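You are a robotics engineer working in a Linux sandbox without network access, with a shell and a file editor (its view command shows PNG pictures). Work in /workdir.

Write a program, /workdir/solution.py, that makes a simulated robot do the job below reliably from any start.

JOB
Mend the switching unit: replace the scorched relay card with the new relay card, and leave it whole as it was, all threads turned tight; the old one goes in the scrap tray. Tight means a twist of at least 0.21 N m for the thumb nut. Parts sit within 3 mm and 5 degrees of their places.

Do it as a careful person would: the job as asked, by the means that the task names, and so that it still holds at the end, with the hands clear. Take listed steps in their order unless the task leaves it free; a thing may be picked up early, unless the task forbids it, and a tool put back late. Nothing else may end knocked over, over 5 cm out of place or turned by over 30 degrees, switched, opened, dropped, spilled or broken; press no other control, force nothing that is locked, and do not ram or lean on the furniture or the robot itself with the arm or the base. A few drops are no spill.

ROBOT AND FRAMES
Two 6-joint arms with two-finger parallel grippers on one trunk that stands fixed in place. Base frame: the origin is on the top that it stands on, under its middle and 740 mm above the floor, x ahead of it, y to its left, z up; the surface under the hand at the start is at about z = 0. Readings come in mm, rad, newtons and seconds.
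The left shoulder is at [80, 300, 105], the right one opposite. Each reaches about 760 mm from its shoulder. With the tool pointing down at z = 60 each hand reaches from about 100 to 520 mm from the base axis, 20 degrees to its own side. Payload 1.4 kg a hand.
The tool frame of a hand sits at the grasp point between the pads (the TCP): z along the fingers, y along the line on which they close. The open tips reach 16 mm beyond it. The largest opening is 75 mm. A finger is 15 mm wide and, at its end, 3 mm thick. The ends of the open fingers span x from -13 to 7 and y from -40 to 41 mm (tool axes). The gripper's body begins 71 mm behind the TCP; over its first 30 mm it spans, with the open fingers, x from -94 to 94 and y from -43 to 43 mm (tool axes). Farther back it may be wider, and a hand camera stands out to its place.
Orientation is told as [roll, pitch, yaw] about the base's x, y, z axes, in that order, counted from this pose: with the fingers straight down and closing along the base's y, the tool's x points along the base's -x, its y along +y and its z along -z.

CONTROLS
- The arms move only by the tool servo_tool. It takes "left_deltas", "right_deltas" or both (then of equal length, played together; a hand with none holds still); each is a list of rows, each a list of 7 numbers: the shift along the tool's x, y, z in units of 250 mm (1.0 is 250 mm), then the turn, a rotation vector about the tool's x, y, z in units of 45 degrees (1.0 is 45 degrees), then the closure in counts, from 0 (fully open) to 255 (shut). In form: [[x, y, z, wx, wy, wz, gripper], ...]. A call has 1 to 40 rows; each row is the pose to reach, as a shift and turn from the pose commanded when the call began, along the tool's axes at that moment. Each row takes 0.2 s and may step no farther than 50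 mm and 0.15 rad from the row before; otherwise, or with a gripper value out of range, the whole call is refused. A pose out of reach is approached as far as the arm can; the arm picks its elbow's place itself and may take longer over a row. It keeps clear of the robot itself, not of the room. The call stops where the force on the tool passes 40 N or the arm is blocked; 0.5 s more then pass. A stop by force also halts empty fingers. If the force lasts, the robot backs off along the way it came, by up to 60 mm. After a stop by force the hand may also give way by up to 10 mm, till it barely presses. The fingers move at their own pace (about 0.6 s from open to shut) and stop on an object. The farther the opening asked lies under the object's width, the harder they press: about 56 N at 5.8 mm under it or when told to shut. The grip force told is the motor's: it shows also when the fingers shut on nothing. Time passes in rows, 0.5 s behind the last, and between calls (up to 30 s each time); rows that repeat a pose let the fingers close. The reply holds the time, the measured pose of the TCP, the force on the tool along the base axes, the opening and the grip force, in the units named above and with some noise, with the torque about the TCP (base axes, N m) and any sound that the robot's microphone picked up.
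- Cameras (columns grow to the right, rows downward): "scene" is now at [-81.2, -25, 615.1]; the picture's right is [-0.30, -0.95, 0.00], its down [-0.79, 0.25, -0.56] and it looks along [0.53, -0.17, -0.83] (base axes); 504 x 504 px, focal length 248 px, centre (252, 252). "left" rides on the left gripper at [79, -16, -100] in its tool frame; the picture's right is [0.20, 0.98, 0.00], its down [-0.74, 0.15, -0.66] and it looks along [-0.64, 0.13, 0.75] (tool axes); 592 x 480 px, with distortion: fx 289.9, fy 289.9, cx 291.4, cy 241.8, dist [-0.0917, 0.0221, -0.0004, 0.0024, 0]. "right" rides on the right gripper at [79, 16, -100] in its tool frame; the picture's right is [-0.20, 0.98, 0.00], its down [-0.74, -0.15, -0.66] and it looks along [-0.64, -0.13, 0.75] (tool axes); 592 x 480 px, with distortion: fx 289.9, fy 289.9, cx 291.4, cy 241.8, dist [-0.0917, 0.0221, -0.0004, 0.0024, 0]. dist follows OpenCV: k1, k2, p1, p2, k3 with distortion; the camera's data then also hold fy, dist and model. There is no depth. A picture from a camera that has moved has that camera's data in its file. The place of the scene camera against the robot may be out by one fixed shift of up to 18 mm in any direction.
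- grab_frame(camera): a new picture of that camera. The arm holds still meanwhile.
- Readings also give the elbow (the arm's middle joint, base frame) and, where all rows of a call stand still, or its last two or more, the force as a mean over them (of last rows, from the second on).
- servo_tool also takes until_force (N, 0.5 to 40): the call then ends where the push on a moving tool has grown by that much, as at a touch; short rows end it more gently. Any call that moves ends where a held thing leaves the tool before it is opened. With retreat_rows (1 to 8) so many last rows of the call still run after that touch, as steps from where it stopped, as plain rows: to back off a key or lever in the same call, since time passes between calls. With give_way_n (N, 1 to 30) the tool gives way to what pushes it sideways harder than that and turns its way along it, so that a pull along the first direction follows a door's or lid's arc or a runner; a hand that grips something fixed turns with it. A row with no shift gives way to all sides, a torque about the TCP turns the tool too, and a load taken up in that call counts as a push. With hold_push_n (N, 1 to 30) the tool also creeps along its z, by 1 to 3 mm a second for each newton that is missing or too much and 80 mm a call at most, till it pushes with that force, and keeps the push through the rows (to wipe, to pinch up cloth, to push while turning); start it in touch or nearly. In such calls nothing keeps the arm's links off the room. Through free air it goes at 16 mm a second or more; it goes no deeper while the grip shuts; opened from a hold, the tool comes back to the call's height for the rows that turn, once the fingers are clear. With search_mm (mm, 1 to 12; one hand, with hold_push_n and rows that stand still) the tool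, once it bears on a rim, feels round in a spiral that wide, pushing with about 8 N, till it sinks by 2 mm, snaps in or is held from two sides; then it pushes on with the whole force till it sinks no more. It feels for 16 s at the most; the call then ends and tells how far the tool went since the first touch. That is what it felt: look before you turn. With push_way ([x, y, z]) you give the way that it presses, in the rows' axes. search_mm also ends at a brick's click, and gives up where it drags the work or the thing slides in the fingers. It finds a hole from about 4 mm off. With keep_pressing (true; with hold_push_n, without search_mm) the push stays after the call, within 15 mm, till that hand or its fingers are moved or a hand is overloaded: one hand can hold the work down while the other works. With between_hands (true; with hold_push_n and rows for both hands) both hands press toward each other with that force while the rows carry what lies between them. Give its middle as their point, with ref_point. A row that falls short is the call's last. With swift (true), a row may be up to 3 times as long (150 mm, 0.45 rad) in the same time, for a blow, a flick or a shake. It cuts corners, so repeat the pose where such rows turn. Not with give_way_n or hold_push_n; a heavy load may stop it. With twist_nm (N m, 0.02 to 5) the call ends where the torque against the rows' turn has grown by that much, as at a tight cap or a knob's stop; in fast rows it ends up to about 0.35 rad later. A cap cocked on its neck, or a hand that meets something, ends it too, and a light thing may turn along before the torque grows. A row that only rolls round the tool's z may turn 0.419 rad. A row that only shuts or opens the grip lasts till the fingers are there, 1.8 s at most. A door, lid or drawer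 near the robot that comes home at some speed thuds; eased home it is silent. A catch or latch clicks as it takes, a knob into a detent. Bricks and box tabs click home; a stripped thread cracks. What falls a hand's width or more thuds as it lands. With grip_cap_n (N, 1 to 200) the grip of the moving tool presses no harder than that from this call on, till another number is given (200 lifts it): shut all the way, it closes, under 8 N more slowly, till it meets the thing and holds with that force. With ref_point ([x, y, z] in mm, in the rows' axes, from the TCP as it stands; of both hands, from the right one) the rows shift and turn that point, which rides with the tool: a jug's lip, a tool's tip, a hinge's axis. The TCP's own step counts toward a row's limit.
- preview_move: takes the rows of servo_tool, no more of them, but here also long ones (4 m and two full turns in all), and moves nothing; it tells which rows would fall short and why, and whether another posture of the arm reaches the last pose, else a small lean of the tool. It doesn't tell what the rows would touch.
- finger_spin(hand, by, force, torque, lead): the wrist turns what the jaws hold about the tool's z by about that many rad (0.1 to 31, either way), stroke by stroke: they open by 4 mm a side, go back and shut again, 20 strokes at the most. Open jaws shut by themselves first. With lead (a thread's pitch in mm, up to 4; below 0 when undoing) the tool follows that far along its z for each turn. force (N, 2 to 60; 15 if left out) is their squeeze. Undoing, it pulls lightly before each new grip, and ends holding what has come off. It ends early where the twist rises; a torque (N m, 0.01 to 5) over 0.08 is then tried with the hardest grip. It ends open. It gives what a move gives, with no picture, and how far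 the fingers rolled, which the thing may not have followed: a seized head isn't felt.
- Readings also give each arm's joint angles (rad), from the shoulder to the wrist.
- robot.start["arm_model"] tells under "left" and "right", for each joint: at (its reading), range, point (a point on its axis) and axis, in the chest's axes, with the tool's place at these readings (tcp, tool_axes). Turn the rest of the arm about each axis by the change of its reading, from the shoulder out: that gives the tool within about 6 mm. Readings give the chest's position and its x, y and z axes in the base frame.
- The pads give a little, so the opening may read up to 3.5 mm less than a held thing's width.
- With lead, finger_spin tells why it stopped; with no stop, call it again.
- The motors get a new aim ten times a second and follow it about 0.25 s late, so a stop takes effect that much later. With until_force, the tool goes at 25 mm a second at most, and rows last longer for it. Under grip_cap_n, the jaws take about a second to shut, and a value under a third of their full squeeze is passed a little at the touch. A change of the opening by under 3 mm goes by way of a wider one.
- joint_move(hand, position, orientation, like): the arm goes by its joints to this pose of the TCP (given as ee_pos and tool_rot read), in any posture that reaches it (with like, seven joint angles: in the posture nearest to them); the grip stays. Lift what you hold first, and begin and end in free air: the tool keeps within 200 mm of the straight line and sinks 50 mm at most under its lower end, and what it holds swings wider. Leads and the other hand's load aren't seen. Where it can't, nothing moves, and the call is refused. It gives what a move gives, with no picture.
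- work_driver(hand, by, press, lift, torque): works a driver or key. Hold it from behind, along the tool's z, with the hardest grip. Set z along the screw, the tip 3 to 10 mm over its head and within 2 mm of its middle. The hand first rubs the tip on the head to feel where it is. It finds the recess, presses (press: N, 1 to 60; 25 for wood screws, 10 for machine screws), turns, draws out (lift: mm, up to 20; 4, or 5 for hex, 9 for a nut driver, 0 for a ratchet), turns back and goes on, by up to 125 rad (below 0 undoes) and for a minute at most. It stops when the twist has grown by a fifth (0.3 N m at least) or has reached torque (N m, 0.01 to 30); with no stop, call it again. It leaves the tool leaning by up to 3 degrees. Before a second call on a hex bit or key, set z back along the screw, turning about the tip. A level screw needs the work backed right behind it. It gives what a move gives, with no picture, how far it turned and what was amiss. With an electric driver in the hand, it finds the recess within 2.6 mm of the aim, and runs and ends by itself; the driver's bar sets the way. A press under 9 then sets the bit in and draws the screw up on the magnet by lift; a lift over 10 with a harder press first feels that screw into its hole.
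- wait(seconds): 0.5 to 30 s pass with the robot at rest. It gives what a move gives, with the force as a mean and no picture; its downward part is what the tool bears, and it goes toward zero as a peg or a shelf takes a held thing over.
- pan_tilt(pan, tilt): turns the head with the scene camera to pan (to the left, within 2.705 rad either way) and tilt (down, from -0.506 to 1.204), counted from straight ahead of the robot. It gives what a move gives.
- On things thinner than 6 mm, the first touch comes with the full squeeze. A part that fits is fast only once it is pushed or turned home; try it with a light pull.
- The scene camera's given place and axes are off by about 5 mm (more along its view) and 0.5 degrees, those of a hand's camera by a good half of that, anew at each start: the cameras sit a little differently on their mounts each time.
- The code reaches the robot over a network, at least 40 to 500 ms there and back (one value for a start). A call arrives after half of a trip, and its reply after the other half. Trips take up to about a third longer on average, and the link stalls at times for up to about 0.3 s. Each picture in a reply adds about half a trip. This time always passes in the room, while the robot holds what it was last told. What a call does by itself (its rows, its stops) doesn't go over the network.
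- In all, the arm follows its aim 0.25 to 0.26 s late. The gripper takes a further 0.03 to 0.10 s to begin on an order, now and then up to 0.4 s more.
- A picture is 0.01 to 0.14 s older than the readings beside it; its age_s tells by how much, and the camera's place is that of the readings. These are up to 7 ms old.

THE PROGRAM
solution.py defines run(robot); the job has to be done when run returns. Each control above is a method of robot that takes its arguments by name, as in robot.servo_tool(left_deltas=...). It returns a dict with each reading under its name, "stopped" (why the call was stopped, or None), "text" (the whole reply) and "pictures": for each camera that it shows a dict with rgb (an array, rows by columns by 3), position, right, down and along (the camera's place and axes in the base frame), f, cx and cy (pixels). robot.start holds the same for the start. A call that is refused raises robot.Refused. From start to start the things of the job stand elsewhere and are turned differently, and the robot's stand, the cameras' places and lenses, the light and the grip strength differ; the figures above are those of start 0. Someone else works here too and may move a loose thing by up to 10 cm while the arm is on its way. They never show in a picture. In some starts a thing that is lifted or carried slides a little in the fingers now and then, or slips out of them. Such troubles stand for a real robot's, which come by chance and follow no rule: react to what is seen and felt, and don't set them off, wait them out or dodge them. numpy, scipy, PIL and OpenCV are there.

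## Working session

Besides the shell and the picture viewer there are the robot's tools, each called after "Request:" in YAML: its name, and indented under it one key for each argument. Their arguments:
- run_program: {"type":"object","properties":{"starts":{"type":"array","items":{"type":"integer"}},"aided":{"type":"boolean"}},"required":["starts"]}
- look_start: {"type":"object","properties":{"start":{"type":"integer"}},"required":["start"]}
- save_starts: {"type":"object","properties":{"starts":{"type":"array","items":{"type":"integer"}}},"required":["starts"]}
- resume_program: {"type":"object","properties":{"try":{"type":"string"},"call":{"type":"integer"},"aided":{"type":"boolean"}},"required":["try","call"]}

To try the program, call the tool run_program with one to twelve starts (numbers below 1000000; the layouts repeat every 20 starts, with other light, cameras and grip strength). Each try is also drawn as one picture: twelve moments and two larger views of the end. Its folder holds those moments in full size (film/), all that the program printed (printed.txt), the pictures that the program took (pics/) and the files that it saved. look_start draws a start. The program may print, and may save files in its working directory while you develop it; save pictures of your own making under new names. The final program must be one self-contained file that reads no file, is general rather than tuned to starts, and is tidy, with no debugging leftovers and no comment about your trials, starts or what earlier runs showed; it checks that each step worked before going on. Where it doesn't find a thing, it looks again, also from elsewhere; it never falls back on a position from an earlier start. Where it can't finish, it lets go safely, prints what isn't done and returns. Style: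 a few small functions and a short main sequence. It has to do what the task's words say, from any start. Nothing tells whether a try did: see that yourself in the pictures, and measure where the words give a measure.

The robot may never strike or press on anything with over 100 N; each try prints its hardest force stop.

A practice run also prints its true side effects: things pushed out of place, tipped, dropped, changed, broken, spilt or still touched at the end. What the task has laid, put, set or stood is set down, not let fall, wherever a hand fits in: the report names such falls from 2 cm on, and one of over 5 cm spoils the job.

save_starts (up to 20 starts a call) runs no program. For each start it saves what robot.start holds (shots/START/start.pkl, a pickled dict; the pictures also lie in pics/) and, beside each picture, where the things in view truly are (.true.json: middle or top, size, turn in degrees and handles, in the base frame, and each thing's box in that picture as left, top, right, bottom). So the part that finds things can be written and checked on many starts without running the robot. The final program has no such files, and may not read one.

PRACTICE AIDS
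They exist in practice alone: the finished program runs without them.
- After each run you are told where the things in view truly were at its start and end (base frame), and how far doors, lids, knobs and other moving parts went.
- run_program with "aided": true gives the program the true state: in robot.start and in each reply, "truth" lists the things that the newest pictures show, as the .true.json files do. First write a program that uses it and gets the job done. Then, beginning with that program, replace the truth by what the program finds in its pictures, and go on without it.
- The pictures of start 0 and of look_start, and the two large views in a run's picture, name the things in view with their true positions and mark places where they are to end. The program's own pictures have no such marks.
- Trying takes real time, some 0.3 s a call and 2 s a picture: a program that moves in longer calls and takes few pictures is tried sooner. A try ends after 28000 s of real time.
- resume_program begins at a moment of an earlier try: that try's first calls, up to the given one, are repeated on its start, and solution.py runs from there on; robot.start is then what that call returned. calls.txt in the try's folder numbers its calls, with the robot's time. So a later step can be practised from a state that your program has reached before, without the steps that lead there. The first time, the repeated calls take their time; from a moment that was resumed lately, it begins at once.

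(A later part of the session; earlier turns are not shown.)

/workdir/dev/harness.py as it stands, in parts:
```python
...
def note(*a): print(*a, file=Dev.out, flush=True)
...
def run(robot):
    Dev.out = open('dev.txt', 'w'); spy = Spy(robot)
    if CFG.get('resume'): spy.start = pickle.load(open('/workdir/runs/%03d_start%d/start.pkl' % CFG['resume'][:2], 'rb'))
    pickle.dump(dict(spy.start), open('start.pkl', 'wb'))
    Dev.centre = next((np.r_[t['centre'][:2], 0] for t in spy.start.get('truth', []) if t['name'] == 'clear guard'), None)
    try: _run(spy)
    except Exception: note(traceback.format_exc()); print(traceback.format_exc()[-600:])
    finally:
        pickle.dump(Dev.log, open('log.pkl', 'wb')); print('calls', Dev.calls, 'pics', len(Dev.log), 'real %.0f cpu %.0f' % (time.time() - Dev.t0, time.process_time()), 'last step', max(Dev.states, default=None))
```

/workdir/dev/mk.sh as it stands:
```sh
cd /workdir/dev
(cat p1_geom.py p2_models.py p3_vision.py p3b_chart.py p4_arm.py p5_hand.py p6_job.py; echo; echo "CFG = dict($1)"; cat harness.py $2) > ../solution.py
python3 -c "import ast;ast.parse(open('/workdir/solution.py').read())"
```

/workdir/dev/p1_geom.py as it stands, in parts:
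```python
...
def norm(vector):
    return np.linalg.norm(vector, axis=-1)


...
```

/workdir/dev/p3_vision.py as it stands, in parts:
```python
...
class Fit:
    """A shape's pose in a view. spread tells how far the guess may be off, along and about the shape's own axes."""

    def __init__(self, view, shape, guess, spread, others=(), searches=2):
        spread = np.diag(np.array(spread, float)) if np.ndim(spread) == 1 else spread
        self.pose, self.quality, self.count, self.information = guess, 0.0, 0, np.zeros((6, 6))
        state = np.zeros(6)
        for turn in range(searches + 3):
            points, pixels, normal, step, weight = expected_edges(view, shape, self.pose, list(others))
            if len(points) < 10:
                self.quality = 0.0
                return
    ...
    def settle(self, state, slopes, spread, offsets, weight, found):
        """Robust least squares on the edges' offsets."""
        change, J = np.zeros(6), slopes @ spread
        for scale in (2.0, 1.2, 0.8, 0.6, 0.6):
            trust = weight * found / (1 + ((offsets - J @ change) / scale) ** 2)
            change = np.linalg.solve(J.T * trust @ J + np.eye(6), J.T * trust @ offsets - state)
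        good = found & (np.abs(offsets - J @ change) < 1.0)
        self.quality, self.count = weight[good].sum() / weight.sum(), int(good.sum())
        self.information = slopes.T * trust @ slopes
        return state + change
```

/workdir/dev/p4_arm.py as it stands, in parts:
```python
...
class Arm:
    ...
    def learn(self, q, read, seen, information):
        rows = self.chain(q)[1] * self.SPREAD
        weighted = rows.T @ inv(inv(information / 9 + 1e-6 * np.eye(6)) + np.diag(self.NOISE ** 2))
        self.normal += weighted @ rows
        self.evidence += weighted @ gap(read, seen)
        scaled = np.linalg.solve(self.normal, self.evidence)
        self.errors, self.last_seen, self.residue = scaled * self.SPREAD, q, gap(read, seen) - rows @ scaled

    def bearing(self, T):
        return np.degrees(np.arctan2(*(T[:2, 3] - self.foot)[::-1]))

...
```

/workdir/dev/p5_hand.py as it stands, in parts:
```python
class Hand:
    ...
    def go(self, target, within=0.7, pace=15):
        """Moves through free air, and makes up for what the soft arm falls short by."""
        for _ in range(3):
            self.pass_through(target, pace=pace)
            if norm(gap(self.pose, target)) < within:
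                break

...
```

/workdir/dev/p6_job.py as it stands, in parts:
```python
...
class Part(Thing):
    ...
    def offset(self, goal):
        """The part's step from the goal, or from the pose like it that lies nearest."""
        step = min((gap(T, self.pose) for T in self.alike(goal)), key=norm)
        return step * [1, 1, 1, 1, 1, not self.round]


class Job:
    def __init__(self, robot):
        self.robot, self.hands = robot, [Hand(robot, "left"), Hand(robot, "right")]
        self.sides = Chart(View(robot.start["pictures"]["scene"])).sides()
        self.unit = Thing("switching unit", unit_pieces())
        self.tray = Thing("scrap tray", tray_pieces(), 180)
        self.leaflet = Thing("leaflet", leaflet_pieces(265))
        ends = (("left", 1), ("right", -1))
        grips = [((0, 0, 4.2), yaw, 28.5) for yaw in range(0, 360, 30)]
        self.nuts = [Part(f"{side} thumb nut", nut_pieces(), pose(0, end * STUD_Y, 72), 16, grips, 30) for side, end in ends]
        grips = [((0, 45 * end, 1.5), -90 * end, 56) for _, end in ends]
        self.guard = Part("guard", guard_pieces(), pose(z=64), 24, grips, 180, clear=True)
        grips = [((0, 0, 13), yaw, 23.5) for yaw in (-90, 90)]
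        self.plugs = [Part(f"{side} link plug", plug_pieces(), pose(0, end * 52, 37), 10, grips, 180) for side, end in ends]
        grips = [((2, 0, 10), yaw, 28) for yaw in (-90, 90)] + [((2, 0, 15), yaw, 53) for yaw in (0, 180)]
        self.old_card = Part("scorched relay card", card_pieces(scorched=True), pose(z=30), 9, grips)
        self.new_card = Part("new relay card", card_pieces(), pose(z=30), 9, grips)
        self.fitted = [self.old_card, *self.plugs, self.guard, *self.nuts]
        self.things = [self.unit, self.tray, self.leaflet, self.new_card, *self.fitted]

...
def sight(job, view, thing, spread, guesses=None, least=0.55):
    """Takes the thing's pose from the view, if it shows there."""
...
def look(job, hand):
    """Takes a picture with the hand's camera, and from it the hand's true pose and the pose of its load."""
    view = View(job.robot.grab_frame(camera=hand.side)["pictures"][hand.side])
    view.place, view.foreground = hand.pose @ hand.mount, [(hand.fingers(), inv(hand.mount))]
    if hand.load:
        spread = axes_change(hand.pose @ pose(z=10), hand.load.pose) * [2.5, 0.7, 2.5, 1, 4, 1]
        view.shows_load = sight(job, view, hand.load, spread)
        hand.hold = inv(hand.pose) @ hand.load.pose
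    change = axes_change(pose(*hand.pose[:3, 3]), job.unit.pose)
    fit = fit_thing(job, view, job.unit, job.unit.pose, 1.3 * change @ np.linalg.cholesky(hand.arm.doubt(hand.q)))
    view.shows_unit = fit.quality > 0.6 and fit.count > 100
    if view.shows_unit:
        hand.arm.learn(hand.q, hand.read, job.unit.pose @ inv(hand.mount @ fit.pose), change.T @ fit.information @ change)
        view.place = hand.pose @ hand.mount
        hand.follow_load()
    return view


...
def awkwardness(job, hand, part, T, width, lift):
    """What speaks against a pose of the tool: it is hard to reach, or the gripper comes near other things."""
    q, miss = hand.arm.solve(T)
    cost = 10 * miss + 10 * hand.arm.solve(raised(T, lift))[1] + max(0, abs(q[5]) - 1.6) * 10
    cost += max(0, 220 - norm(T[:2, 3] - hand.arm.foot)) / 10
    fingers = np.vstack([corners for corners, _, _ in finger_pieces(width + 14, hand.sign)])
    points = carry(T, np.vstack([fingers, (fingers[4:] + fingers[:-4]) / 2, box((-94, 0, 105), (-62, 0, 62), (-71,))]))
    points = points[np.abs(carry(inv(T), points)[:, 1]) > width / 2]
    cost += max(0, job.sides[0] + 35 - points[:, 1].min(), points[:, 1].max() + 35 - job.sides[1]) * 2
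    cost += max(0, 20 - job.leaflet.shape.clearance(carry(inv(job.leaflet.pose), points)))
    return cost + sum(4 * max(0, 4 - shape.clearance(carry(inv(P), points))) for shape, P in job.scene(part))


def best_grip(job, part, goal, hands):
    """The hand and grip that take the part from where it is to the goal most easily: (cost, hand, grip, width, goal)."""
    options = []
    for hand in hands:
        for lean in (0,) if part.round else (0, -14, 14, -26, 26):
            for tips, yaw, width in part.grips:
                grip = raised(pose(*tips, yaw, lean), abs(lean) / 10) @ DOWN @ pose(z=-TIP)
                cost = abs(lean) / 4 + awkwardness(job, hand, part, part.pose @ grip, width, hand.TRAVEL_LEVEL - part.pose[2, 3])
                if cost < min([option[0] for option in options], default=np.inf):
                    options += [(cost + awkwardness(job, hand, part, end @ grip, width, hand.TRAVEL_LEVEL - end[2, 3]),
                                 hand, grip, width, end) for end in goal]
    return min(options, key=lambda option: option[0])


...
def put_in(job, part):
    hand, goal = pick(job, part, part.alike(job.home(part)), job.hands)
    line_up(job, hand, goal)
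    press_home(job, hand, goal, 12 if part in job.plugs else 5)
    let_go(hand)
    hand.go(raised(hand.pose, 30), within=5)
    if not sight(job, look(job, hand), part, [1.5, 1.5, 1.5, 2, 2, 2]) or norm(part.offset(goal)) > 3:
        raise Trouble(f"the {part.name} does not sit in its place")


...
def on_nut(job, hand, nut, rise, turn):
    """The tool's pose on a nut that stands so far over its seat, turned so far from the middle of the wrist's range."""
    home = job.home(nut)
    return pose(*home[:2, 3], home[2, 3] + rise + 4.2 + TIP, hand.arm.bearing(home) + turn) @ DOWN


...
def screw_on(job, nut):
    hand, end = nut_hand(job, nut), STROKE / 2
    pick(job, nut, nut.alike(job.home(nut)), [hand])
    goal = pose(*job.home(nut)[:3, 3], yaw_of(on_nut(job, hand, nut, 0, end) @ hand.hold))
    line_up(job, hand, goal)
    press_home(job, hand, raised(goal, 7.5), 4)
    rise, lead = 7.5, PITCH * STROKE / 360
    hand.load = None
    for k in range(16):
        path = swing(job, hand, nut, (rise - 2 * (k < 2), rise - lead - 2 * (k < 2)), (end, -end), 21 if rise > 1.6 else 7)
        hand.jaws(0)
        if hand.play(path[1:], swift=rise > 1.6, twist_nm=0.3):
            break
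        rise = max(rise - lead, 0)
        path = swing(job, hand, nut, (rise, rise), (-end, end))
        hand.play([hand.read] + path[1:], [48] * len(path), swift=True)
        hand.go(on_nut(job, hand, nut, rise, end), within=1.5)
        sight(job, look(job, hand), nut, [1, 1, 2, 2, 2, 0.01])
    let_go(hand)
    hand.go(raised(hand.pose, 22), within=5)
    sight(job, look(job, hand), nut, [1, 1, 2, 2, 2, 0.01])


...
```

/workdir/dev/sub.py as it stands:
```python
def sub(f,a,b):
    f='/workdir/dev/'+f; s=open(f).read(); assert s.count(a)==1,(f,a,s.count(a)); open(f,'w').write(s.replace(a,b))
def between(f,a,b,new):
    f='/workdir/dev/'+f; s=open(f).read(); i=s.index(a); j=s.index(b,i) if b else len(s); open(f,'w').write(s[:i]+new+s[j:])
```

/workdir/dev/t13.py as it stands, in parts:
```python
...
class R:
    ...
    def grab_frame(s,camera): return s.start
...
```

```bash
cd /workdir/dev; python3 - <<'E'
from sub import *
sub('p3_vision.py','trust = weight * found / (1 + ((offsets - J @ change) / scale) ** 2)','trust = weight * found / (1 + ((offsets - J @ change) / scale) ** 2) / self.POINTS_PER_EDGE')
sub('p3_vision.py','''along and about the shape's own axes."""
''','''along and about the shape's own axes."""
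    POINTS_PER_EDGE = 9  # so many points share their error
''')
sub('p4_arm.py','information / 9','information')
sub('p6_job.py','[((2, 0, 15), yaw, 53)','[((2, 0, 16.5), yaw, 53)')
sub('p6_job.py','''    cost += max(0, 220 - norm(T[:2, 3] - hand.arm.foot)) / 10
''','''    cost += max(0, 220 - norm(T[:2, 3] - hand.arm.foot)) / 10 + max(0, -hand.sign * hand.arm.bearing(T) - 72)
''')
sub('p6_job.py','''cost = abs(lean) / 4 + awk''','''cost = abs(lean) / 4 + 8 * (tips[2] > 15) + awk''')
sub('p6_job.py','twist_nm=0.3','twist_nm=0.45')
sub('p6_job.py','''        hand.go(on_nut(job, hand, nut, rise, end), within=1.5)
        sight(job, look(job, hand), nut, [1, 1, 2, 2, 2, 0.01])
''','''        hand.go(on_nut(job, hand, nut, rise, end), within=1.5)
''')
sub('p6_job.py','[1.5, 1.5, 1.5, 2, 2, 2]) or norm(part.offset(goal)) > 3','[0.7, 0.7, 1.5, 2, 2, 2]) or norm(part.offset(goal)) > 3.5')
sub('harness.py','''except Exception: note(traceback.format_exc()); print(traceback.format_exc()[-600:])''','''except Exception:
        note(traceback.format_exc()); print(traceback.format_exc()[-120:])
        for c in ('left', 'right', 'scene'): spy.grab_frame(camera=c)''')
E
sh mk.sh ""
```

```text
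(no output)
```

Request:
run_program:
  starts: [20,21,23,25,26,28,29,31,33,34,36,38]
  aided: true

```text
start 20: the program ran to its end; ended at 897 s after 492 calls; force stops 0; side effects: none; picture: runs/013_start20/film.png
truly, at the start (base frame, mm): relay card middle [286.0, 124.0, 18.0], turned 172.0 degrees; clear guard middle [238.0, -92.0, 68.0], turned -90.0 degrees; link plug middle [238.0, -40.0, 50.0], turned -90.0 degrees; thumb nut middle [238.0, 6.0, 79.0], turned -90.0 degrees; link plug middle [238.0, -144.0, 50.0], turned -90.0 degrees; thumb nut middle [238.0, -190.0, 79.0], turned -90.0 degrees; scorched relay card middle [238.0, -92.0, 41.0], turned -90.0 degrees; scrap tray top [285.0, -374.0, 4.0], turned -117.0 degrees; scrap tray middle [285.0, -374.0, 15.0], turned -117.0 degrees; leaflet middle [494.0, -28.0, 133.0], turned -83.0 degrees
truly, at the end (base frame, mm): relay card middle [238.0, -92.0, 41.0], turned -90.0 degrees; clear guard middle [237.0, -93.0, 67.0], turned -90.0 degrees; link plug middle [238.0, -40.0, 50.0], turned -90.0 degrees; thumb nut middle [238.0, 6.0, 79.0], turned 26.0 degrees; link plug middle [238.0, -144.0, 50.0], turned -91.0 degrees; thumb nut middle [238.0, -190.0, 79.0], turned 15.0 degrees; scorched relay card middle [286.0, -374.0, 15.0], turned 62.0 degrees; scrap tray top [285.0, -374.0, 4.0], turned -117.0 degrees; scrap tray middle [285.0, -374.0, 15.0], turned -117.0 degrees; leaflet middle [494.0, -28.0, 133.0], turned -83.0 degrees
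calls 492 pics 81 real 548 cpu 57 last step 15

start 21: the program ran to its end; ended at 821 s after 485 calls; force stops 0; side effects: none; picture: runs/013_start21/film.png
truly, at the start (base frame, mm): relay card middle [403.0, 280.0, 17.0], turned -56.0 degrees; clear guard middle [338.0, 8.0, 68.0], turned -90.0 degrees; link plug middle [338.0, 60.0, 50.0], turned -90.0 degrees; thumb nut middle [338.0, 106.0, 79.0], turned -90.0 degrees; link plug middle [338.0, -44.0, 50.0], turned -90.0 degrees; thumb nut middle [338.0, -90.0, 79.0], turned -90.0 degrees; scorched relay card middle [338.0, 8.0, 41.0], turned -90.0 degrees; scrap tray top [200.0, -209.0, 4.0], turned -98.0 degrees; scrap tray middle [200.0, -209.0, 15.0], turned -98.0 degrees; leaflet middle [577.0, -123.0, 133.0], turned -97.0 degrees
truly, at the end (base frame, mm): relay card middle [338.0, 8.0, 41.0], turned -90.0 degrees; clear guard middle [338.0, 8.0, 67.0], turned -90.0 degrees; link plug middle [338.0, 60.0, 50.0], turned -90.0 degrees; thumb nut middle [338.0, 106.0, 79.0], turned 28.0 degrees; link plug middle [338.0, -44.0, 50.0], turned -90.0 degrees; thumb nut middle [338.0, -90.0, 79.0], turned 33.0 degrees; scorched relay card middle [201.0, -208.0, 15.0], turned -98.0 degrees; scrap tray top [200.0, -209.0, 4.0], turned -98.0 degrees; scrap tray middle [200.0, -209.0, 15.0], turned -98.0 degrees; leaflet middle [577.0, -123.0, 133.0], turned -97.0 degrees
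calls 485 pics 80 real 519 cpu 51 last step 15

start 23: the program ran to its end; ended at 689 s after 422 calls; force stops 0; side effects: su nut1 is still touched; picture: runs/013_start23/film.png
truly, at the start (base frame, mm): relay card middle [271.0, 212.0, 13.0], turned 8.0 degrees; clear guard middle [338.0, 58.0, 68.0], turned -90.0 degrees; link plug middle [338.0, 110.0, 50.0], turned -90.0 degrees; thumb nut middle [338.0, 156.0, 79.0], turned -90.0 degrees; link plug middle [338.0, 6.0, 50.0], turned -90.0 degrees; thumb nut middle [338.0, -40.0, 79.0], turned -90.0 degrees; scorched relay card middle [338.0, 58.0, 41.0], turned -90.0 degrees; scrap tray top [247.0, -194.0, 4.0], turned -95.0 degrees; scrap tray middle [247.0, -194.0, 15.0], turned -95.0 degrees; leaflet middle [568.0, 3.0, 133.0], turned -75.0 degrees
truly, at the end (base frame, mm): relay card middle [339.0, 58.0, 41.0], turned -90.0 degrees; clear guard middle [337.0, 59.0, 68.0], turned -90.0 degrees; link plug middle [338.0, 110.0, 50.0], turned -90.0 degrees; thumb nut middle [338.0, 156.0, 79.0], turned -18.0 degrees; link plug middle [338.0, 6.0, 50.0], turned -90.0 degrees; thumb nut middle [337.0, -41.0, 93.0], turned 62.0 degrees; scorched relay card middle [247.0, -194.0, 15.0], turned -96.0 degrees; scrap tray top [247.0, -194.0, 4.0], turned -95.0 degrees; scrap tray middle [247.0, -194.0, 15.0], turned -95.0 degrees; leaflet middle [568.0, 3.0, 133.0], turned -75.0 degrees
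Trouble(f"the {part.name} does not go into its seat")
<run_path>.Trouble: the right thumb nut does not go into its seat

calls 422 pics 82 real 464 cpu 51 last step 14

start 25: the program ran to its end; ended at 388 s after 203 calls; force stops 0; side effects: none; picture: runs/013_start25/film.png
truly, at the start (base frame, mm): relay card middle [145.0, 167.0, 13.0], turned 139.0 degrees; clear guard middle [238.0, -92.0, 68.0], turned -90.0 degrees; link plug middle [238.0, -40.0, 50.0], turned -90.0 degrees; thumb nut middle [238.0, 6.0, 79.0], turned -90.0 degrees; link plug middle [238.0, -144.0, 50.0], turned -90.0 degrees; thumb nut middle [238.0, -190.0, 79.0], turned -90.0 degrees; scorched relay card middle [238.0, -92.0, 41.0], turned -90.0 degrees; scrap tray top [269.0, -361.0, 4.0], turned -115.0 degrees; scrap tray middle [269.0, -361.0, 15.0], turned -115.0 degrees; leaflet middle [467.0, 32.0, 133.0], turned -82.0 degrees
truly, at the end (base frame, mm): relay card middle [145.0, 167.0, 13.0], turned 139.0 degrees; clear guard middle [125.0, -53.0, 4.0], turned -90.0 degrees; link plug middle [355.0, -112.0, 13.0], turned -90.0 degrees; thumb nut middle [210.0, 81.0, 8.0], turned -146.0 degrees; link plug middle [168.0, -228.0, 12.0], turned -78.0 degrees; thumb nut middle [366.0, -218.0, 8.0], turned -55.0 degrees; scorched relay card middle [238.0, -92.0, 41.0], turned -90.0 degrees; scrap tray top [269.0, -361.0, 4.0], turned -115.0 degrees; scrap tray middle [269.0, -361.0, 15.0], turned -115.0 degrees; leaflet middle [469.0, 33.0, 133.0], turned -81.0 degrees
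f"the {part.name} did not stay where it was put")
<run_path>.Trouble: the right link plug did not stay where it was put

calls 203 pics 35 real 291 cpu 38 last step 7

start 26: the program ran to its end; ended at 544 s after 291 calls; force stops 0; side effects: su link0 is still touched; picture: runs/013_start26/film.png
truly, at the start (base frame, mm): relay card middle [266.0, 337.0, 13.0], turned 109.0 degrees; clear guard middle [338.0, 58.0, 68.0], turned -90.0 degrees; link plug middle [338.0, 110.0, 50.0], turned -90.0 degrees; thumb nut middle [338.0, 156.0, 79.0], turned -90.0 degrees; link plug middle [338.0, 6.0, 50.0], turned -90.0 degrees; thumb nut middle [338.0, -40.0, 79.0], turned -90.0 degrees; scorched relay card middle [338.0, 58.0, 41.0], turned -90.0 degrees; scrap tray top [357.0, -264.0, 4.0], turned -96.0 degrees; scrap tray middle [357.0, -264.0, 15.0], turned -96.0 degrees; leaflet middle [602.0, 38.0, 133.0], turned -90.0 degrees
truly, at the end (base frame, mm): relay card middle [338.0, 58.0, 41.0], turned -90.0 degrees; clear guard middle [221.0, 60.0, 4.0], turned -90.0 degrees; link plug middle [338.0, 110.0, 64.0], turned -90.0 degrees; thumb nut middle [232.0, 229.0, 8.0], turned -145.0 degrees; link plug middle [147.0, 1.0, 13.0], turned -90.0 degrees; thumb nut middle [229.0, -107.0, 8.0], turned 36.0 degrees; scorched relay card middle [358.0, -264.0, 15.0], turned -96.0 degrees; scrap tray top [357.0, -264.0, 4.0], turned -96.0 degrees; scrap tray middle [357.0, -264.0, 15.0], turned -96.0 degrees; leaflet middle [602.0, 38.0, 133.0], turned -90.0 degrees
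 {part.name} and its seat cannot both be seen")
<run_path>.Trouble: the left link plug and its seat cannot both be seen

calls 291 pics 54 real 384 cpu 41 last step 10

start 28: the program ran to its end; ended at 608 s after 324 calls; force stops 0; side effects: su guard is still touched; picture: runs/013_start28/film.png
truly, at the start (base frame, mm): relay card middle [264.0, 292.0, 13.0], turned -165.0 degrees; clear guard middle [338.0, 108.0, 68.0], turned -90.0 degrees; link plug middle [338.0, 160.0, 50.0], turned -90.0 degrees; thumb nut middle [338.0, 206.0, 79.0], turned -90.0 degrees; link plug middle [338.0, 56.0, 50.0], turned -90.0 degrees; thumb nut middle [338.0, 10.0, 79.0], turned -90.0 degrees; scorched relay card middle [338.0, 108.0, 41.0], turned -90.0 degrees; scrap tray top [265.0, -210.0, 4.0], turned -86.0 degrees; scrap tray middle [265.0, -210.0, 15.0], turned -86.0 degrees; leaflet middle [572.0, 53.0, 133.0], turned -94.0 degrees
truly, at the end (base frame, mm): relay card middle [338.0, 108.0, 41.0], turned -90.0 degrees; clear guard middle [339.0, 200.0, 89.0], turned -90.0 degrees; link plug middle [338.0, 160.0, 50.0], turned -90.0 degrees; thumb nut middle [142.0, 153.0, 8.0], turned 170.0 degrees; link plug middle [338.0, 56.0, 50.0], turned -89.0 degrees; thumb nut middle [151.0, 16.0, 8.0], turned -100.0 degrees; scorched relay card middle [266.0, -210.0, 15.0], turned -86.0 degrees; scrap tray top [265.0, -210.0, 4.0], turned -86.0 degrees; scrap tray middle [265.0, -210.0, 15.0], turned -86.0 degrees; leaflet middle [572.0, 53.0, 133.0], turned -94.0 degrees
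    raise Trouble(f"the {part.name} does not go into its seat")
<run_path>.Trouble: the guard does not go into its seat

calls 324 pics 67 real 423 cpu 46 last step 12

start 29: the program ran to its end; ended at 618 s after 321 calls; force stops 0; side effects: none; picture: runs/013_start29/film.png
truly, at the start (base frame, mm): relay card middle [242.0, 345.0, 14.0], turned 73.0 degrees; clear guard middle [288.0, 8.0, 68.0], turned -90.0 degrees; link plug middle [288.0, 60.0, 50.0], turned -90.0 degrees; thumb nut middle [288.0, 106.0, 79.0], turned -90.0 degrees; link plug middle [288.0, -44.0, 50.0], turned -90.0 degrees; thumb nut middle [288.0, -90.0, 79.0], turned -90.0 degrees; scorched relay card middle [288.0, 8.0, 41.0], turned -90.0 degrees; scrap tray top [256.0, -299.0, 4.0], turned -110.0 degrees; scrap tray middle [256.0, -299.0, 15.0], turned -110.0 degrees; leaflet middle [503.0, 46.0, 133.0], turned -97.0 degrees
truly, at the end (base frame, mm): relay card middle [288.0, 8.0, 41.0], turned -90.0 degrees; clear guard middle [98.0, 45.0, 4.0], turned -90.0 degrees; link plug middle [288.0, 60.0, 50.0], turned -90.0 degrees; thumb nut middle [175.0, 177.0, 8.0], turned -129.0 degrees; thumb nut middle [177.0, -160.0, 8.0], turned -124.0 degrees; scorched relay card middle [257.0, -300.0, 15.0], turned -110.0 degrees; scrap tray top [256.0, -299.0, 4.0], turned -110.0 degrees; scrap tray middle [256.0, -299.0, 15.0], turned -110.0 degrees; leaflet middle [503.0, 46.0, 133.0], turned -97.0 degrees
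42, in pick
    raise Trouble(f"the {part.name} is not where it was")
<run_path>.Trouble: the guard is not where it was

calls 321 pics 64 real 413 cpu 48 last step 12

start 31: the program ran to its end; ended at 650 s after 355 calls; force stops 0; side effects: su nut0 is still touched; picture: runs/013_start31/film.png
truly, at the start (base frame, mm): relay card middle [206.0, 112.0, 18.0], turned -163.0 degrees; clear guard middle [238.0, -92.0, 68.0], turned -90.0 degrees; link plug middle [238.0, -40.0, 50.0], turned -90.0 degrees; thumb nut middle [238.0, 6.0, 79.0], turned -90.0 degrees; link plug middle [238.0, -144.0, 50.0], turned -90.0 degrees; thumb nut middle [238.0, -190.0, 79.0], turned -90.0 degrees; scorched relay card middle [238.0, -92.0, 41.0], turned -90.0 degrees; scrap tray top [309.0, -384.0, 4.0], turned -71.0 degrees; scrap tray middle [309.0, -384.0, 15.0], turned -71.0 degrees; leaflet middle [476.0, -29.0, 133.0], turned -75.0 degrees
truly, at the end (base frame, mm): relay card middle [238.0, -92.0, 41.0], turned -90.0 degrees; clear guard middle [238.0, -93.0, 68.0], turned -90.0 degrees; link plug middle [238.0, -40.0, 50.0], turned -90.0 degrees; thumb nut middle [237.0, 6.0, 92.0], turned 169.0 degrees; link plug middle [238.0, -144.0, 50.0], turned -90.0 degrees; thumb nut middle [251.0, -276.0, 8.0], turned -174.0 degrees; scorched relay card middle [309.0, -386.0, 15.0], turned 108.0 degrees; scrap tray top [309.0, -384.0, 4.0], turned -71.0 degrees; scrap tray middle [309.0, -384.0, 15.0], turned -71.0 degrees; leaflet middle [476.0, -29.0, 133.0], turned -75.0 degrees
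 Trouble(f"the {part.name} does not go into its seat")
<run_path>.Trouble: the left thumb nut does not go into its seat

calls 355 pics 75 real 465 cpu 57 last step 13

start 33: the program ran to its end; ended at 459 s after 265 calls; force stops 0; side effects: su card is still touched; picture: runs/013_start33/film.png
truly, at the start (base frame, mm): relay card middle [277.0, 339.0, 17.0], turned 153.0 degrees; clear guard middle [338.0, 8.0, 68.0], turned -90.0 degrees; link plug middle [338.0, 60.0, 50.0], turned -90.0 degrees; thumb nut middle [338.0, 106.0, 79.0], turned -90.0 degrees; link plug middle [338.0, -44.0, 50.0], turned -90.0 degrees; thumb nut middle [338.0, -90.0, 79.0], turned -90.0 degrees; scorched relay card middle [338.0, 8.0, 41.0], turned -90.0 degrees; scrap tray top [404.0, -255.0, 4.0], turned -83.0 degrees; scrap tray middle [404.0, -255.0, 15.0], turned -83.0 degrees; leaflet middle [610.0, -33.0, 133.0], turned -96.0 degrees
truly, at the end (base frame, mm): relay card middle [335.0, 9.0, 47.0], turned -90.0 degrees; clear guard middle [223.0, 5.0, 4.0], turned -90.0 degrees; link plug middle [151.0, 64.0, 13.0], turned -90.0 degrees; thumb nut middle [224.0, 173.0, 8.0], turned -8.0 degrees; link plug middle [151.0, -43.0, 13.0], turned -90.0 degrees; thumb nut middle [225.0, -163.0, 8.0], turned -23.0 degrees; scorched relay card middle [405.0, -256.0, 15.0], turned 96.0 degrees; scrap tray top [404.0, -255.0, 4.0], turned -83.0 degrees; scrap tray middle [404.0, -255.0, 15.0], turned -83.0 degrees; leaflet middle [610.0, -33.0, 133.0], turned -96.0 degrees
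 Trouble(f"the {part.name} does not go into its seat")
<run_path>.Trouble: the new relay card does not go into its seat

calls 265 pics 48 real 332 cpu 38 last step 9

start 34: the program ran to its end; ended at 547 s after 360 calls; force stops 0; side effects: none; picture: runs/013_start34/film.png
truly, at the start (base frame, mm): relay card middle [350.0, 271.0, 17.0], turned -9.0 degrees; clear guard middle [288.0, 58.0, 68.0], turned -90.0 degrees; link plug middle [288.0, 110.0, 50.0], turned -90.0 degrees; thumb nut middle [288.0, 156.0, 79.0], turned -90.0 degrees; link plug middle [288.0, 6.0, 50.0], turned -90.0 degrees; thumb nut middle [288.0, -40.0, 79.0], turned -90.0 degrees; scorched relay card middle [288.0, 58.0, 41.0], turned -90.0 degrees; scrap tray top [220.0, -243.0, 4.0], turned -95.0 degrees; scrap tray middle [220.0, -243.0, 15.0], turned -95.0 degrees; leaflet middle [509.0, -3.0, 133.0], turned -89.0 degrees
truly, at the end (base frame, mm): relay card middle [288.0, 57.0, 41.0], turned -90.0 degrees; clear guard middle [288.0, 57.0, 68.0], turned -90.0 degrees; link plug middle [288.0, 110.0, 50.0], turned -90.0 degrees; thumb nut middle [179.0, 229.0, 8.0], turned -145.0 degrees; link plug middle [288.0, 6.0, 50.0], turned -90.0 degrees; thumb nut middle [181.0, -109.0, 8.0], turned 19.0 degrees; scorched relay card middle [219.0, -243.0, 15.0], turned -95.0 degrees; scrap tray top [220.0, -243.0, 4.0], turned -95.0 degrees; scrap tray middle [220.0, -243.0, 15.0], turned -95.0 degrees; leaflet middle [509.0, -3.0, 133.0], turned -89.0 degrees
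he fingers did not get hold of the {part.name}")
<run_path>.Trouble: the fingers did not get hold of the left thumb nut

calls 360 pics 73 real 408 cpu 48 last step 13

start 36: the program ran to its end; ended at 851 s after 479 calls; force stops 0; side effects: none; picture: runs/013_start36/film.png
truly, at the start (base frame, mm): relay card middle [363.0, 220.0, 20.0], turned 97.0 degrees; clear guard middle [338.0, 8.0, 68.0], turned -90.0 degrees; link plug middle [338.0, 60.0, 50.0], turned -90.0 degrees; thumb nut middle [338.0, 106.0, 79.0], turned -90.0 degrees; link plug middle [338.0, -44.0, 50.0], turned -90.0 degrees; thumb nut middle [338.0, -90.0, 79.0], turned -90.0 degrees; scorched relay card middle [338.0, 8.0, 41.0], turned -90.0 degrees; scrap tray top [276.0, -307.0, 4.0], turned -94.0 degrees; scrap tray middle [276.0, -307.0, 15.0], turned -94.0 degrees; leaflet middle [591.0, -100.0, 133.0], turned -81.0 degrees
truly, at the end (base frame, mm): relay card middle [338.0, 8.0, 41.0], turned -90.0 degrees; clear guard middle [338.0, 8.0, 67.0], turned -90.0 degrees; link plug middle [338.0, 60.0, 50.0], turned -90.0 degrees; thumb nut middle [338.0, 106.0, 79.0], turned 39.0 degrees; link plug middle [338.0, -44.0, 50.0], turned -90.0 degrees; thumb nut middle [338.0, -90.0, 79.0], turned 93.0 degrees; scorched relay card middle [275.0, -307.0, 15.0], turned -95.0 degrees; scrap tray top [276.0, -307.0, 4.0], turned -94.0 degrees; leaflet middle [591.0, -100.0, 133.0], turned -81.0 degrees; scrap tray middle [276.0, -307.0, 15.0], turned -94.0 degrees
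calls 479 pics 80 real 552 cpu 52 last step 15

start 38: the program ran to its end; ended at 512 s after 293 calls; force stops 0; side effects: su link1 is still touched; picture: runs/013_start38/film.png
truly, at the start (base frame, mm): relay card middle [330.0, 134.0, 13.0], turned -32.0 degrees; clear guard middle [288.0, -42.0, 68.0], turned -90.0 degrees; link plug middle [288.0, 10.0, 50.0], turned -90.0 degrees; thumb nut middle [288.0, 56.0, 79.0], turned -90.0 degrees; link plug middle [288.0, -94.0, 50.0], turned -90.0 degrees; thumb nut middle [288.0, -140.0, 79.0], turned -90.0 degrees; scorched relay card middle [288.0, -42.0, 41.0], turned -90.0 degrees; scrap tray top [300.0, -322.0, 4.0], turned -84.0 degrees; scrap tray middle [300.0, -322.0, 15.0], turned -84.0 degrees; leaflet middle [530.0, -123.0, 133.0], turned -92.0 degrees
truly, at the end (base frame, mm): relay card middle [288.0, -42.0, 41.0], turned -90.0 degrees; clear guard middle [166.0, -40.0, 4.0], turned -90.0 degrees; link plug middle [288.0, 10.0, 50.0], turned -90.0 degrees; thumb nut middle [181.0, 127.0, 8.0], turned -41.0 degrees; link plug middle [286.0, -95.0, 74.0], turned -90.0 degrees; thumb nut middle [179.0, -209.0, 8.0], turned 7.0 degrees; scorched relay card middle [300.0, -322.0, 15.0], turned 96.0 degrees; scrap tray top [300.0, -322.0, 4.0], turned -84.0 degrees; leaflet middle [530.0, -123.0, 133.0], turned -92.0 degrees; scrap tray middle [300.0, -322.0, 15.0], turned -84.0 degrees
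{part.name} and its seat cannot both be seen")
<run_path>.Trouble: the right link plug and its seat cannot both be seen

calls 293 pics 59 real 361 cpu 42 last step 11
```

```bash
cd /workdir; cat > dev/tr.sh <<'E'
# tr.sh run start lines
echo "#### $1 $2"; grep -m${4:-1} -B$3 TROUBLE /workdir/runs/$1_start$2/dev.txt | sed 's/  */ /g; s/move<pass_through<//; s/\[ /[/g' | cut -c1-180
E
for a in "23 20" "31 16" "33 24"; do sh dev/tr.sh 013 $a | grep -v " go "; done; for a in "25 14" "26 10" "38 14" "34 12"; do sh dev/tr.sh 013 $a; done;  sh dev/tr.sh 013 28 40 | grep "guard q"; grep "guard q" runs/013_start29/dev.txt | sed 's/  */ /g'
```

```text
#### 013 23
411 PIC 75 right look<line_up<screw_on
 right thumb nut q0.88 n88 [1.5 -97.2 86.4 -0.2 0.3 146.1] d [0.1 0.1 -0. -0.2 -0.3 0. ] err [-0.5 -0.2 -0.5] true yaw 152.0 tilt 2
 unit q0.88 n407 innov [0.2 0.4 -0.1 0.1 -0.2 0.1]
415 PIC 76 right look<line_up<screw_on
 right thumb nut q0.90 n89 [0.2 -97.1 88.8 -0.2 0.3 146.2] d [-0. 0.1 -0.2 -0.1 -0.3 -0. ] err [0.1 -0.1 -0.1] true yaw 152.0 tilt 2
 unit q0.89 n413 innov [-0.2 0. -0.2 -0. -0. 0. ]
417 PIC 77 right look<line_up<screw_on
 right thumb nut q0.91 n90 [-0.5 -98.3 87.7 0.1 0.1 146.2] d [-0.1 0.1 -0.2 -0.1 -0.2 0. ] err [-0.5 -0.3 -1.2] true yaw 152.0 tilt 2
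 unit q0.89 n393 innov [0.4 0.7 0. 0.2 -0.2 0. ]
418 t688 R move<press_home<screw_on 5 [350.4 -46. 102.1 -1.1 -1.5 146.2] F [1.2, 1.5, 4.8] Mz -0.04 op 28.7 
419 PIC 78 right look<press_home<screw_on
 right thumb nut q0.86 n86 [-0.2 -98.6 84.7 -1. 0.5 146.2] d [0. 0.1 -0. -0. -0.1 -0. ] err [0.6 0.3 -1.2] true yaw 152.0 tilt 3
 unit q0.87 n406 innov [-0.9 -0.3 -0. -0.1 0.1 -0. ]
#### 013 31
 unit q0.84 n246 innov [1.3 0.2 -0.4 0.1 0.1 0.1]
346 PIC 69 left look<line_up<screw_on
 left thumb nut q0.85 n74 [0.1 97.9 87.5 0.1 -0. 168.8] d [0. -0. 0. -0. -0. -0.] err [0.2 0.9 -2.4] true yaw 259.0 tilt 1
 unit q0.86 n255 innov [0.6 0.3 -0.3 0.1 0.2 0.1]
350 PIC 70 left look<line_up<screw_on
 left thumb nut q0.85 n73 [0.3 97.8 89.1 0.1 0.2 168.8] d [-0. -0. 0.1 0. -0. -0. ] err [1.3 0.8 -1.8] true yaw 259.0 tilt 1
 unit q0.66 n209 innov [-0.2 -0.2 -0.5 0.1 0.2 -0. ]
351 t648 L move<press_home<screw_on 5 [247.3 15.8 101.5 -0.4 0.6 48.8] F [1.5, -0.6, 2.6] Mz 0.01 op 27.8 
352 PIC 71 left look<press_home<screw_on
 left thumb nut q0.84 n72 [-0.1 98.5 82.4 0.5 0.2 168.8] d [0. -0. -0. -0.2 0.1 -0. ] err [0.9 0.6 -2.5] true yaw 259.0 tilt 1
 unit q0.67 n202 innov [0. -0.3 -0.4 0.1 0.2 -0.1]
#### 013 33
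249 PIC 40 left look<line_up<put_in
 new relay card q0.81 n378 [0.9 -0.3 52.5 -0.6 -1.3 0.1] d [-0.1 -0.5 -0.1 -0.4 -1.1 -0.1] err [-0.4 -1.2 -1.2] true yaw 0.0 tilt 1
 unit q0.99 n545 innov [0.4 1.2 0.5 -0.1 0.1 0.1]
253 PIC 41 left look<line_up<put_in
 new relay card q0.76 n357 [-0.7 -1.3 38.2 -0.1 0.1 -0.1] d [0.1 0. -0. 0.1 -0.1 -0. ] err [-0.7 0.7 0.4] true yaw 0.0 tilt 1
 unit q0.96 n584 innov [1.2 -0.4 -0.8 -0.1 -0.1 0. ]
256 PIC 42 left look<line_up<put_in
 new relay card q0.80 n374 [0.6 -0.1 39.1 -0.1 0. 0. ] d [-0. -0. 0. 0. -0. 0.] err [1.6 0.9 -0.7] true yaw 0.0 tilt 1
 unit q0.98 n590 innov [-1. -0.9 0.1 -0. -0. -0.1]
260 PIC 43 left look<line_up<put_in
 new relay card q0.79 n371 [0.3 -0.3 40.5 -0.1 -0.3 0.1] d [0. 0. -0. 0. -0.1 0. ] err [1.2 0.7 -1.3] true yaw 0.0 tilt 1
 unit q0.98 n579 innov [-1.1 -0.4 0.3 -0. 0.1 -0.1]
261 t458 L move<press_home<put_in 6 [348.7 4.4 64.9 -0.9 2.4 0.7] F [3.9, -3.9, 5.5] Mz 0.01 op 52.1 
262 PIC 44 left look<press_home<put_in
 new relay card q0.80 n375 [-2.3 0.2 34.6 -0.5 0.2 0.1] d [-0.1 -0.1 0.2 -0.2 0.3 -0.1] err [0.8 -0.7 -1.2] true yaw 0.0 tilt 1
 unit q0.98 n596 innov [-0.2 0.2 0.6 0.2 0. -0.1]
#### 013 25
191 t381 R go 1 [149.4 -219. 66.6 0.1 0.2 89.9] F [-0.7, 0.8, 0.7] Mz -0.02 op 23.1 right hand out of reach, approached as far as the arm can: row 1 (row 1: the arm would meet the 
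192 t382 R go 1 [149.4 -219. 66.6 0.1 0.2 89.9] F [-0.1, 1.0, 0.9] Mz 0.01 op 23.1 right hand out of reach, approached as far as the arm can: row 1 (row 1: the arm would meet the r
193 PIC 30 right look<set_down<lay_aside
 right link plug q0.73 n104 [-101.2 -132.5 39.4 -0.1 0.2 -0. ] d [0.2 -0.2 -0.3 -0. 0.2 -0. ] err [-0.2 0.5 0.5] true yaw 0.0 tilt 0
 unit q0.95 n287 innov [0.1 0.3 0.1 -0.1 -0.2 0.1]
194 t383 R go 4 [149.6 -218.7 66.7 -0.1 0.3 90. ] F [0.3, 1.4, 0.2] Mz -0.03 op 23.1 right hand out of reach, approached as far as the arm can: row 1 (row 1: the arm would meet the
195 t384 R go 4 [149.6 -218.7 66.7 -0.1 0.3 90. ] F [0.0, 0.6, 1.0] Mz -0.01 op 23.1 right hand out of reach, approached as far as the arm can: row 1 (row 1: the arm would meet the
196 t384 R go 4 [149.6 -218.7 66.7 -0.1 0.3 90. ] F [-0.6, 0.2, 0.2] Mz 0.0 op 23.1 right hand out of reach, approached as far as the arm can: row 1 (row 1: the arm would meet the 
197 t386 R move<set_down<lay_aside 20 [149.6 -218.7 66.7 -0.1 0.3 90. ] F [-0.6, -0.5, 1.2] Mz 0.01 op 23.1 right hand out of reach, approached as far as the arm can: row 2 (row 2:
198 t386 R jaws<let_go<set_down 1 [149. -219. 66.2 -0.1 0.4 90. ] F [0.8, 0.9, 0.3] Mz -0.01 op 39.1 
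199 t388 R go 3 [149.3 -218.5 99. 0. 0.5 90. ] F [-0.8, -0.5, -1.5] Mz -0.02 op 39.1 
200 PIC 31 right look<set_down<lay_aside
 unit q0.95 n353 innov [-0.1 0.3 0.2 0. -0.2 0.1]
 right link plug q0.07 n10 [-101.1 -134.2 38.1 0.3 -0.1 0.1] d [-0.1 -2. -1.4 0.5 -0.1 0.1] err [-31.1 1.7 39.1] true yaw 12.0 tilt 90
!!!! TROUBLE the right link plug did not stay where it was put
#### 013 26
283 t538 L go 1 [341.5 98.8 74.8 0. 1.3 -89.7] F [0.2, 0.4, -1.1] Mz 0.02 op 23.3 
284 PIC 49 left look<line_up<put_in
 left link plug q0.68 n85 [0.3 51.4 47.4 -0.1 0. -0.1] d [-0. -0.1 -0.1 -0.1 0.1 0. ] err [-0.7 0.4 -1.5] true yaw 0.0 tilt 1
 unit q0.90 n401 innov [0.8 -0.8 0.2 -0.2 -0.1 0. ]
285 t540 L go 1 [342.3 98.3 75.6 0.2 1.1 -89.6] F [1.2, -0.5, 0.1] Mz 0.01 op 23.3 
286 t541 L go 1 [338.6 100.6 75.4 -0.1 1.4 -89.6] F [-3.8, 3.7, -2.8] Mz -0.03 op 23.3 
287 t542 L go 1 [341.9 99.5 76.5 0.1 1.1 -89.5] F [-5.8, 4.9, -3.1] Mz 0.06 op 23.3 
288 PIC 50 left look<line_up<put_in
 left link plug q0.54 n67 [0.7 51.8 49.5 -1. -0. 0. ] d [-0. -0.1 0.3 -0.7 0. 0. ] err [0.7 0.1 -1.5] true yaw 0.0 tilt 1
 unit q0.91 n405 innov [-0.2 -0.9 0.4 -0.1 -0. -0.1]
!!!! TROUBLE the left link plug and its seat cannot both be seen
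#### 013 38
281 t500 R go 2 [115.5 -82.9 48.8 -1.3 0.9 91.2] F [-0.2, 0.8, 2.4] Mz -0.05 op 40.9 
282 t501 R go 1 [113.7 -84.2 48. -1.5 1.1 91.3] F [1.4, 5.8, 0.4] Mz 0.06 op 40.9 
283 PIC 54 right look<pick<put_in
 unit q0.93 n188 innov [0.1 0.3 -0. 0. 0. 0. ]
 right link plug q0.77 n115 [-192.1 -47.5 0.7 -1.1 -1.8 0.9] d [-0.3 -0.4 -0. -0.3 -0.3 0. ] err [0.5 -0.2 0.7] true yaw 1.0 tilt 0
284 t503 R go 3 [114.8 -84.9 28.7 -1.6 0.7 91.3] F [1.1, 0.5, 0.9] Mz 0.01 op 40.9 
285 t504 R go 1 [115. -85.8 26.4 -1.9 1.5 90.8] F [-1.3, -1.4, -0.1] Mz 0.01 op 40.9 
286 t505 R go 1 [114.9 -82.8 27.9 -2.3 1.1 90.9] F [-0.4, 3.7, -0.1] Mz -0.03 op 40.9 
287 t506 R jaws<take_hold<pick 1 [115. -83.1 28.2 -2.3 1.3 91.2] F [0.7, -1.2, -0.6] Mz -0.02 op 23.5 
288 t510 R travel 15 [307.5 -86.4 134.4 -1.2 -0.3 90.3] F [-3.4, -1.7, -3.5] Mz -0.07 op 23.1 
289 t511 R go 4 [306.5 -88.3 88.3 -0.3 0.2 90.3] F [1.5, 2.4, 1.4] Mz -0.05 op 23.1 
290 PIC 55 right look<line_up<put_in
 right link plug q0.53 n63 [-1.1 -52.8 60.9 0.3 0.4 -0.2] d [0.5 0.3 0.1 0.3 0.2 -0.1] err [1. 0.1 -0.1] true yaw 0.0 tilt 2
 unit q0.94 n414 innov [-0.2 0.3 -0.2 0. 0.1 0.1]
!!!! TROUBLE the right link plug and its seat cannot both be seen
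#### 013 34
 left thumb nut q1.00 n98 [-109.9 170.7 1. -0.6 -0.3 -120.3] d [-0.5 -0.3 -0.3 -0.2 0.7 -0. ] err [-0.8 -0.3 0.1] true yaw -55.0 tilt 0
349 t540 L travel 8 [197. 238.8 117.4 0.2 0.6 -30.1] F [0.7, -0.1, -0.8] Mz 0.04 op 47.1 
350 t541 L go 6 [195.3 239.3 68.3 0. 0.9 -30.6] F [-0.5, -0.4, 0.2] Mz 0.01 op 47.1 left hand out of reach, approached as far as the arm can: row 5 (row 5: the arm would meet the r
351 t542 L go 3 [195.2 239.3 68.3 0. 0.9 -30.6] F [-1.0, 0.9, 0.1] Mz 0.0 op 47.1 left hand out of reach, approached as far as the arm can: row 1 (row 1: the arm would meet the rob
352 t543 L go 3 [195.2 239.3 68.2 0. 0.9 -30.6] F [-0.6, -0.4, 0.9] Mz 0.02 op 47.1 left hand out of reach, approached as far as the arm can: row 1 (row 1: the arm would meet the r
353 PIC 69 left look<pick<screw_on
 unit q0.92 n242 innov [0.2 0.1 0.1 0. -0.1 0. ]
 left thumb nut q0.97 n96 [-109.9 170.7 1. -0.8 -0.3 -120.3] d [-0. 0. -0.1 0.1 0.1 0. ] err [-0.8 -0.3 0.1] true yaw -55.0 tilt 0
354 t544 L go 7 [195.5 239.5 68.3 0.1 0.8 -30.6] F [0.0, -0.4, 0.4] Mz 0.02 op 47.1 left hand out of reach, approached as far as the arm can: row 1 (row 1: the arm would meet the r
355 t545 L go 7 [195.5 239.5 68.3 0.1 0.8 -30.6] F [0.1, -0.8, 0.6] Mz 0.01 op 47.1 left hand out of reach, approached as far as the arm can: row 1 (row 1: the arm would meet the r
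356 t546 L go 7 [195.5 239.5 68.3 0.1 0.8 -30.6] F [0.3, 0.4, 0.8] Mz 0.0 op 47.1 left hand out of reach, approached as far as the arm can: row 1 (row 1: the arm would meet the rob
357 t546 L jaws<take_hold<pick 1 [194.8 239.5 67.2 -0. 0.9 -30.6] F [-0.7, 0.6, 0.3] Mz -0.05 op 0.0 
!!!! TROUBLE the fingers did not get hold of the left thumb nut
 guard q0.60 n161 [-110.2 -19.4 -1.4 -0.3 0.2 -0.5] d [3.8 0.6 -0. -0.3 0.3 -0.1] err [-0.2 -52.4 -1.4] true yaw 0.0 tilt 0
 guard q0.62 n140 [-106.9 -19.6 -0.8 -0.5 0.3 -0.4] d [3.2 -0.2 0.6 -0.2 0. 0.1] err [0.1 -91.5 -0.8] true yaw 0.0 tilt 0
 guard q0.60 n119 [-0.1 -3.2 100.2 -0. 0.2 0.2] d [0.5 -2.3 -0.8 0.4 0. 0.2] err [-0.1 -93.2 -0.8] true yaw 0.0 tilt 0
 guard q0.64 n130 [1. 1. 87. 0.1 -0.3 0. ] d [0.1 1.1 -0.2 0.1 -0. 0. ] err [1. -95. -1.] true yaw 0.0 tilt 0
 guard q0.60 n121 [1.1 -1. 89.2 0.1 -0.2 -0.2] d [0. 0.4 -0.2 0. 0. 0. ] err [-0.9 -94. -0.8] true yaw 0.0 tilt 0
 guard q0.63 n129 [-0. 0.8 87.2 -0.2 0.3 -0. ] d [-0. 0.8 0.2 -0. -0. -0. ] err [-0. -92.2 -0.8] true yaw 0.0 tilt 1
 guard q0.54 n120 [1.4 1.5 72. 7.1 -2.2 -0.3] d [0.1 2.3 -4.9 7.4 -0.1 0.1] err [0.3 -91. -13.1] true yaw 0.0 tilt 7
 guard q0.92 n267 [-0. -0.4 63.9 0. 0.1 -0.1] d [-0. -0.4 -0.1 0. 0.1 -0.1] err [-0. -0.4 -0.1] true yaw 0.0 tilt 0
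 guard q1.00 n259 [ 0. -0.5 63.8 -0.1 0.1 -0.1] d [ 0.1 -0.1 -0.1 -0.1 0. 0. ] err [ 0. -0.5 -0.2] true yaw 0.0 tilt 0
 guard q0.82 n192 [-112.2 -1.2 37.4 -0.2 -0.5 0.4] d [ 0.6 -0.1 -1.6 0.1 0. 0.3] err [ 1.8 -1.2 -0.6] true yaw 0.0 tilt 0
 guard q0.92 n262 [-111. -1.8 -1.3 -0.1 0.1 -0.1] d [ 0.1 -0. 0. -0. 0.3 -0.1] err [ 1. -0.8 -1.3] true yaw 0.0 tilt 0
 guard q0.01 n4 [-111. -3.9 0.1 -4.2 -0.1 -0.3] d [-0. -2.1 1.4 -4.1 -0.1 -0.1] err [ 79. -40.7 0.1] true yaw 0.0 tilt 0
```

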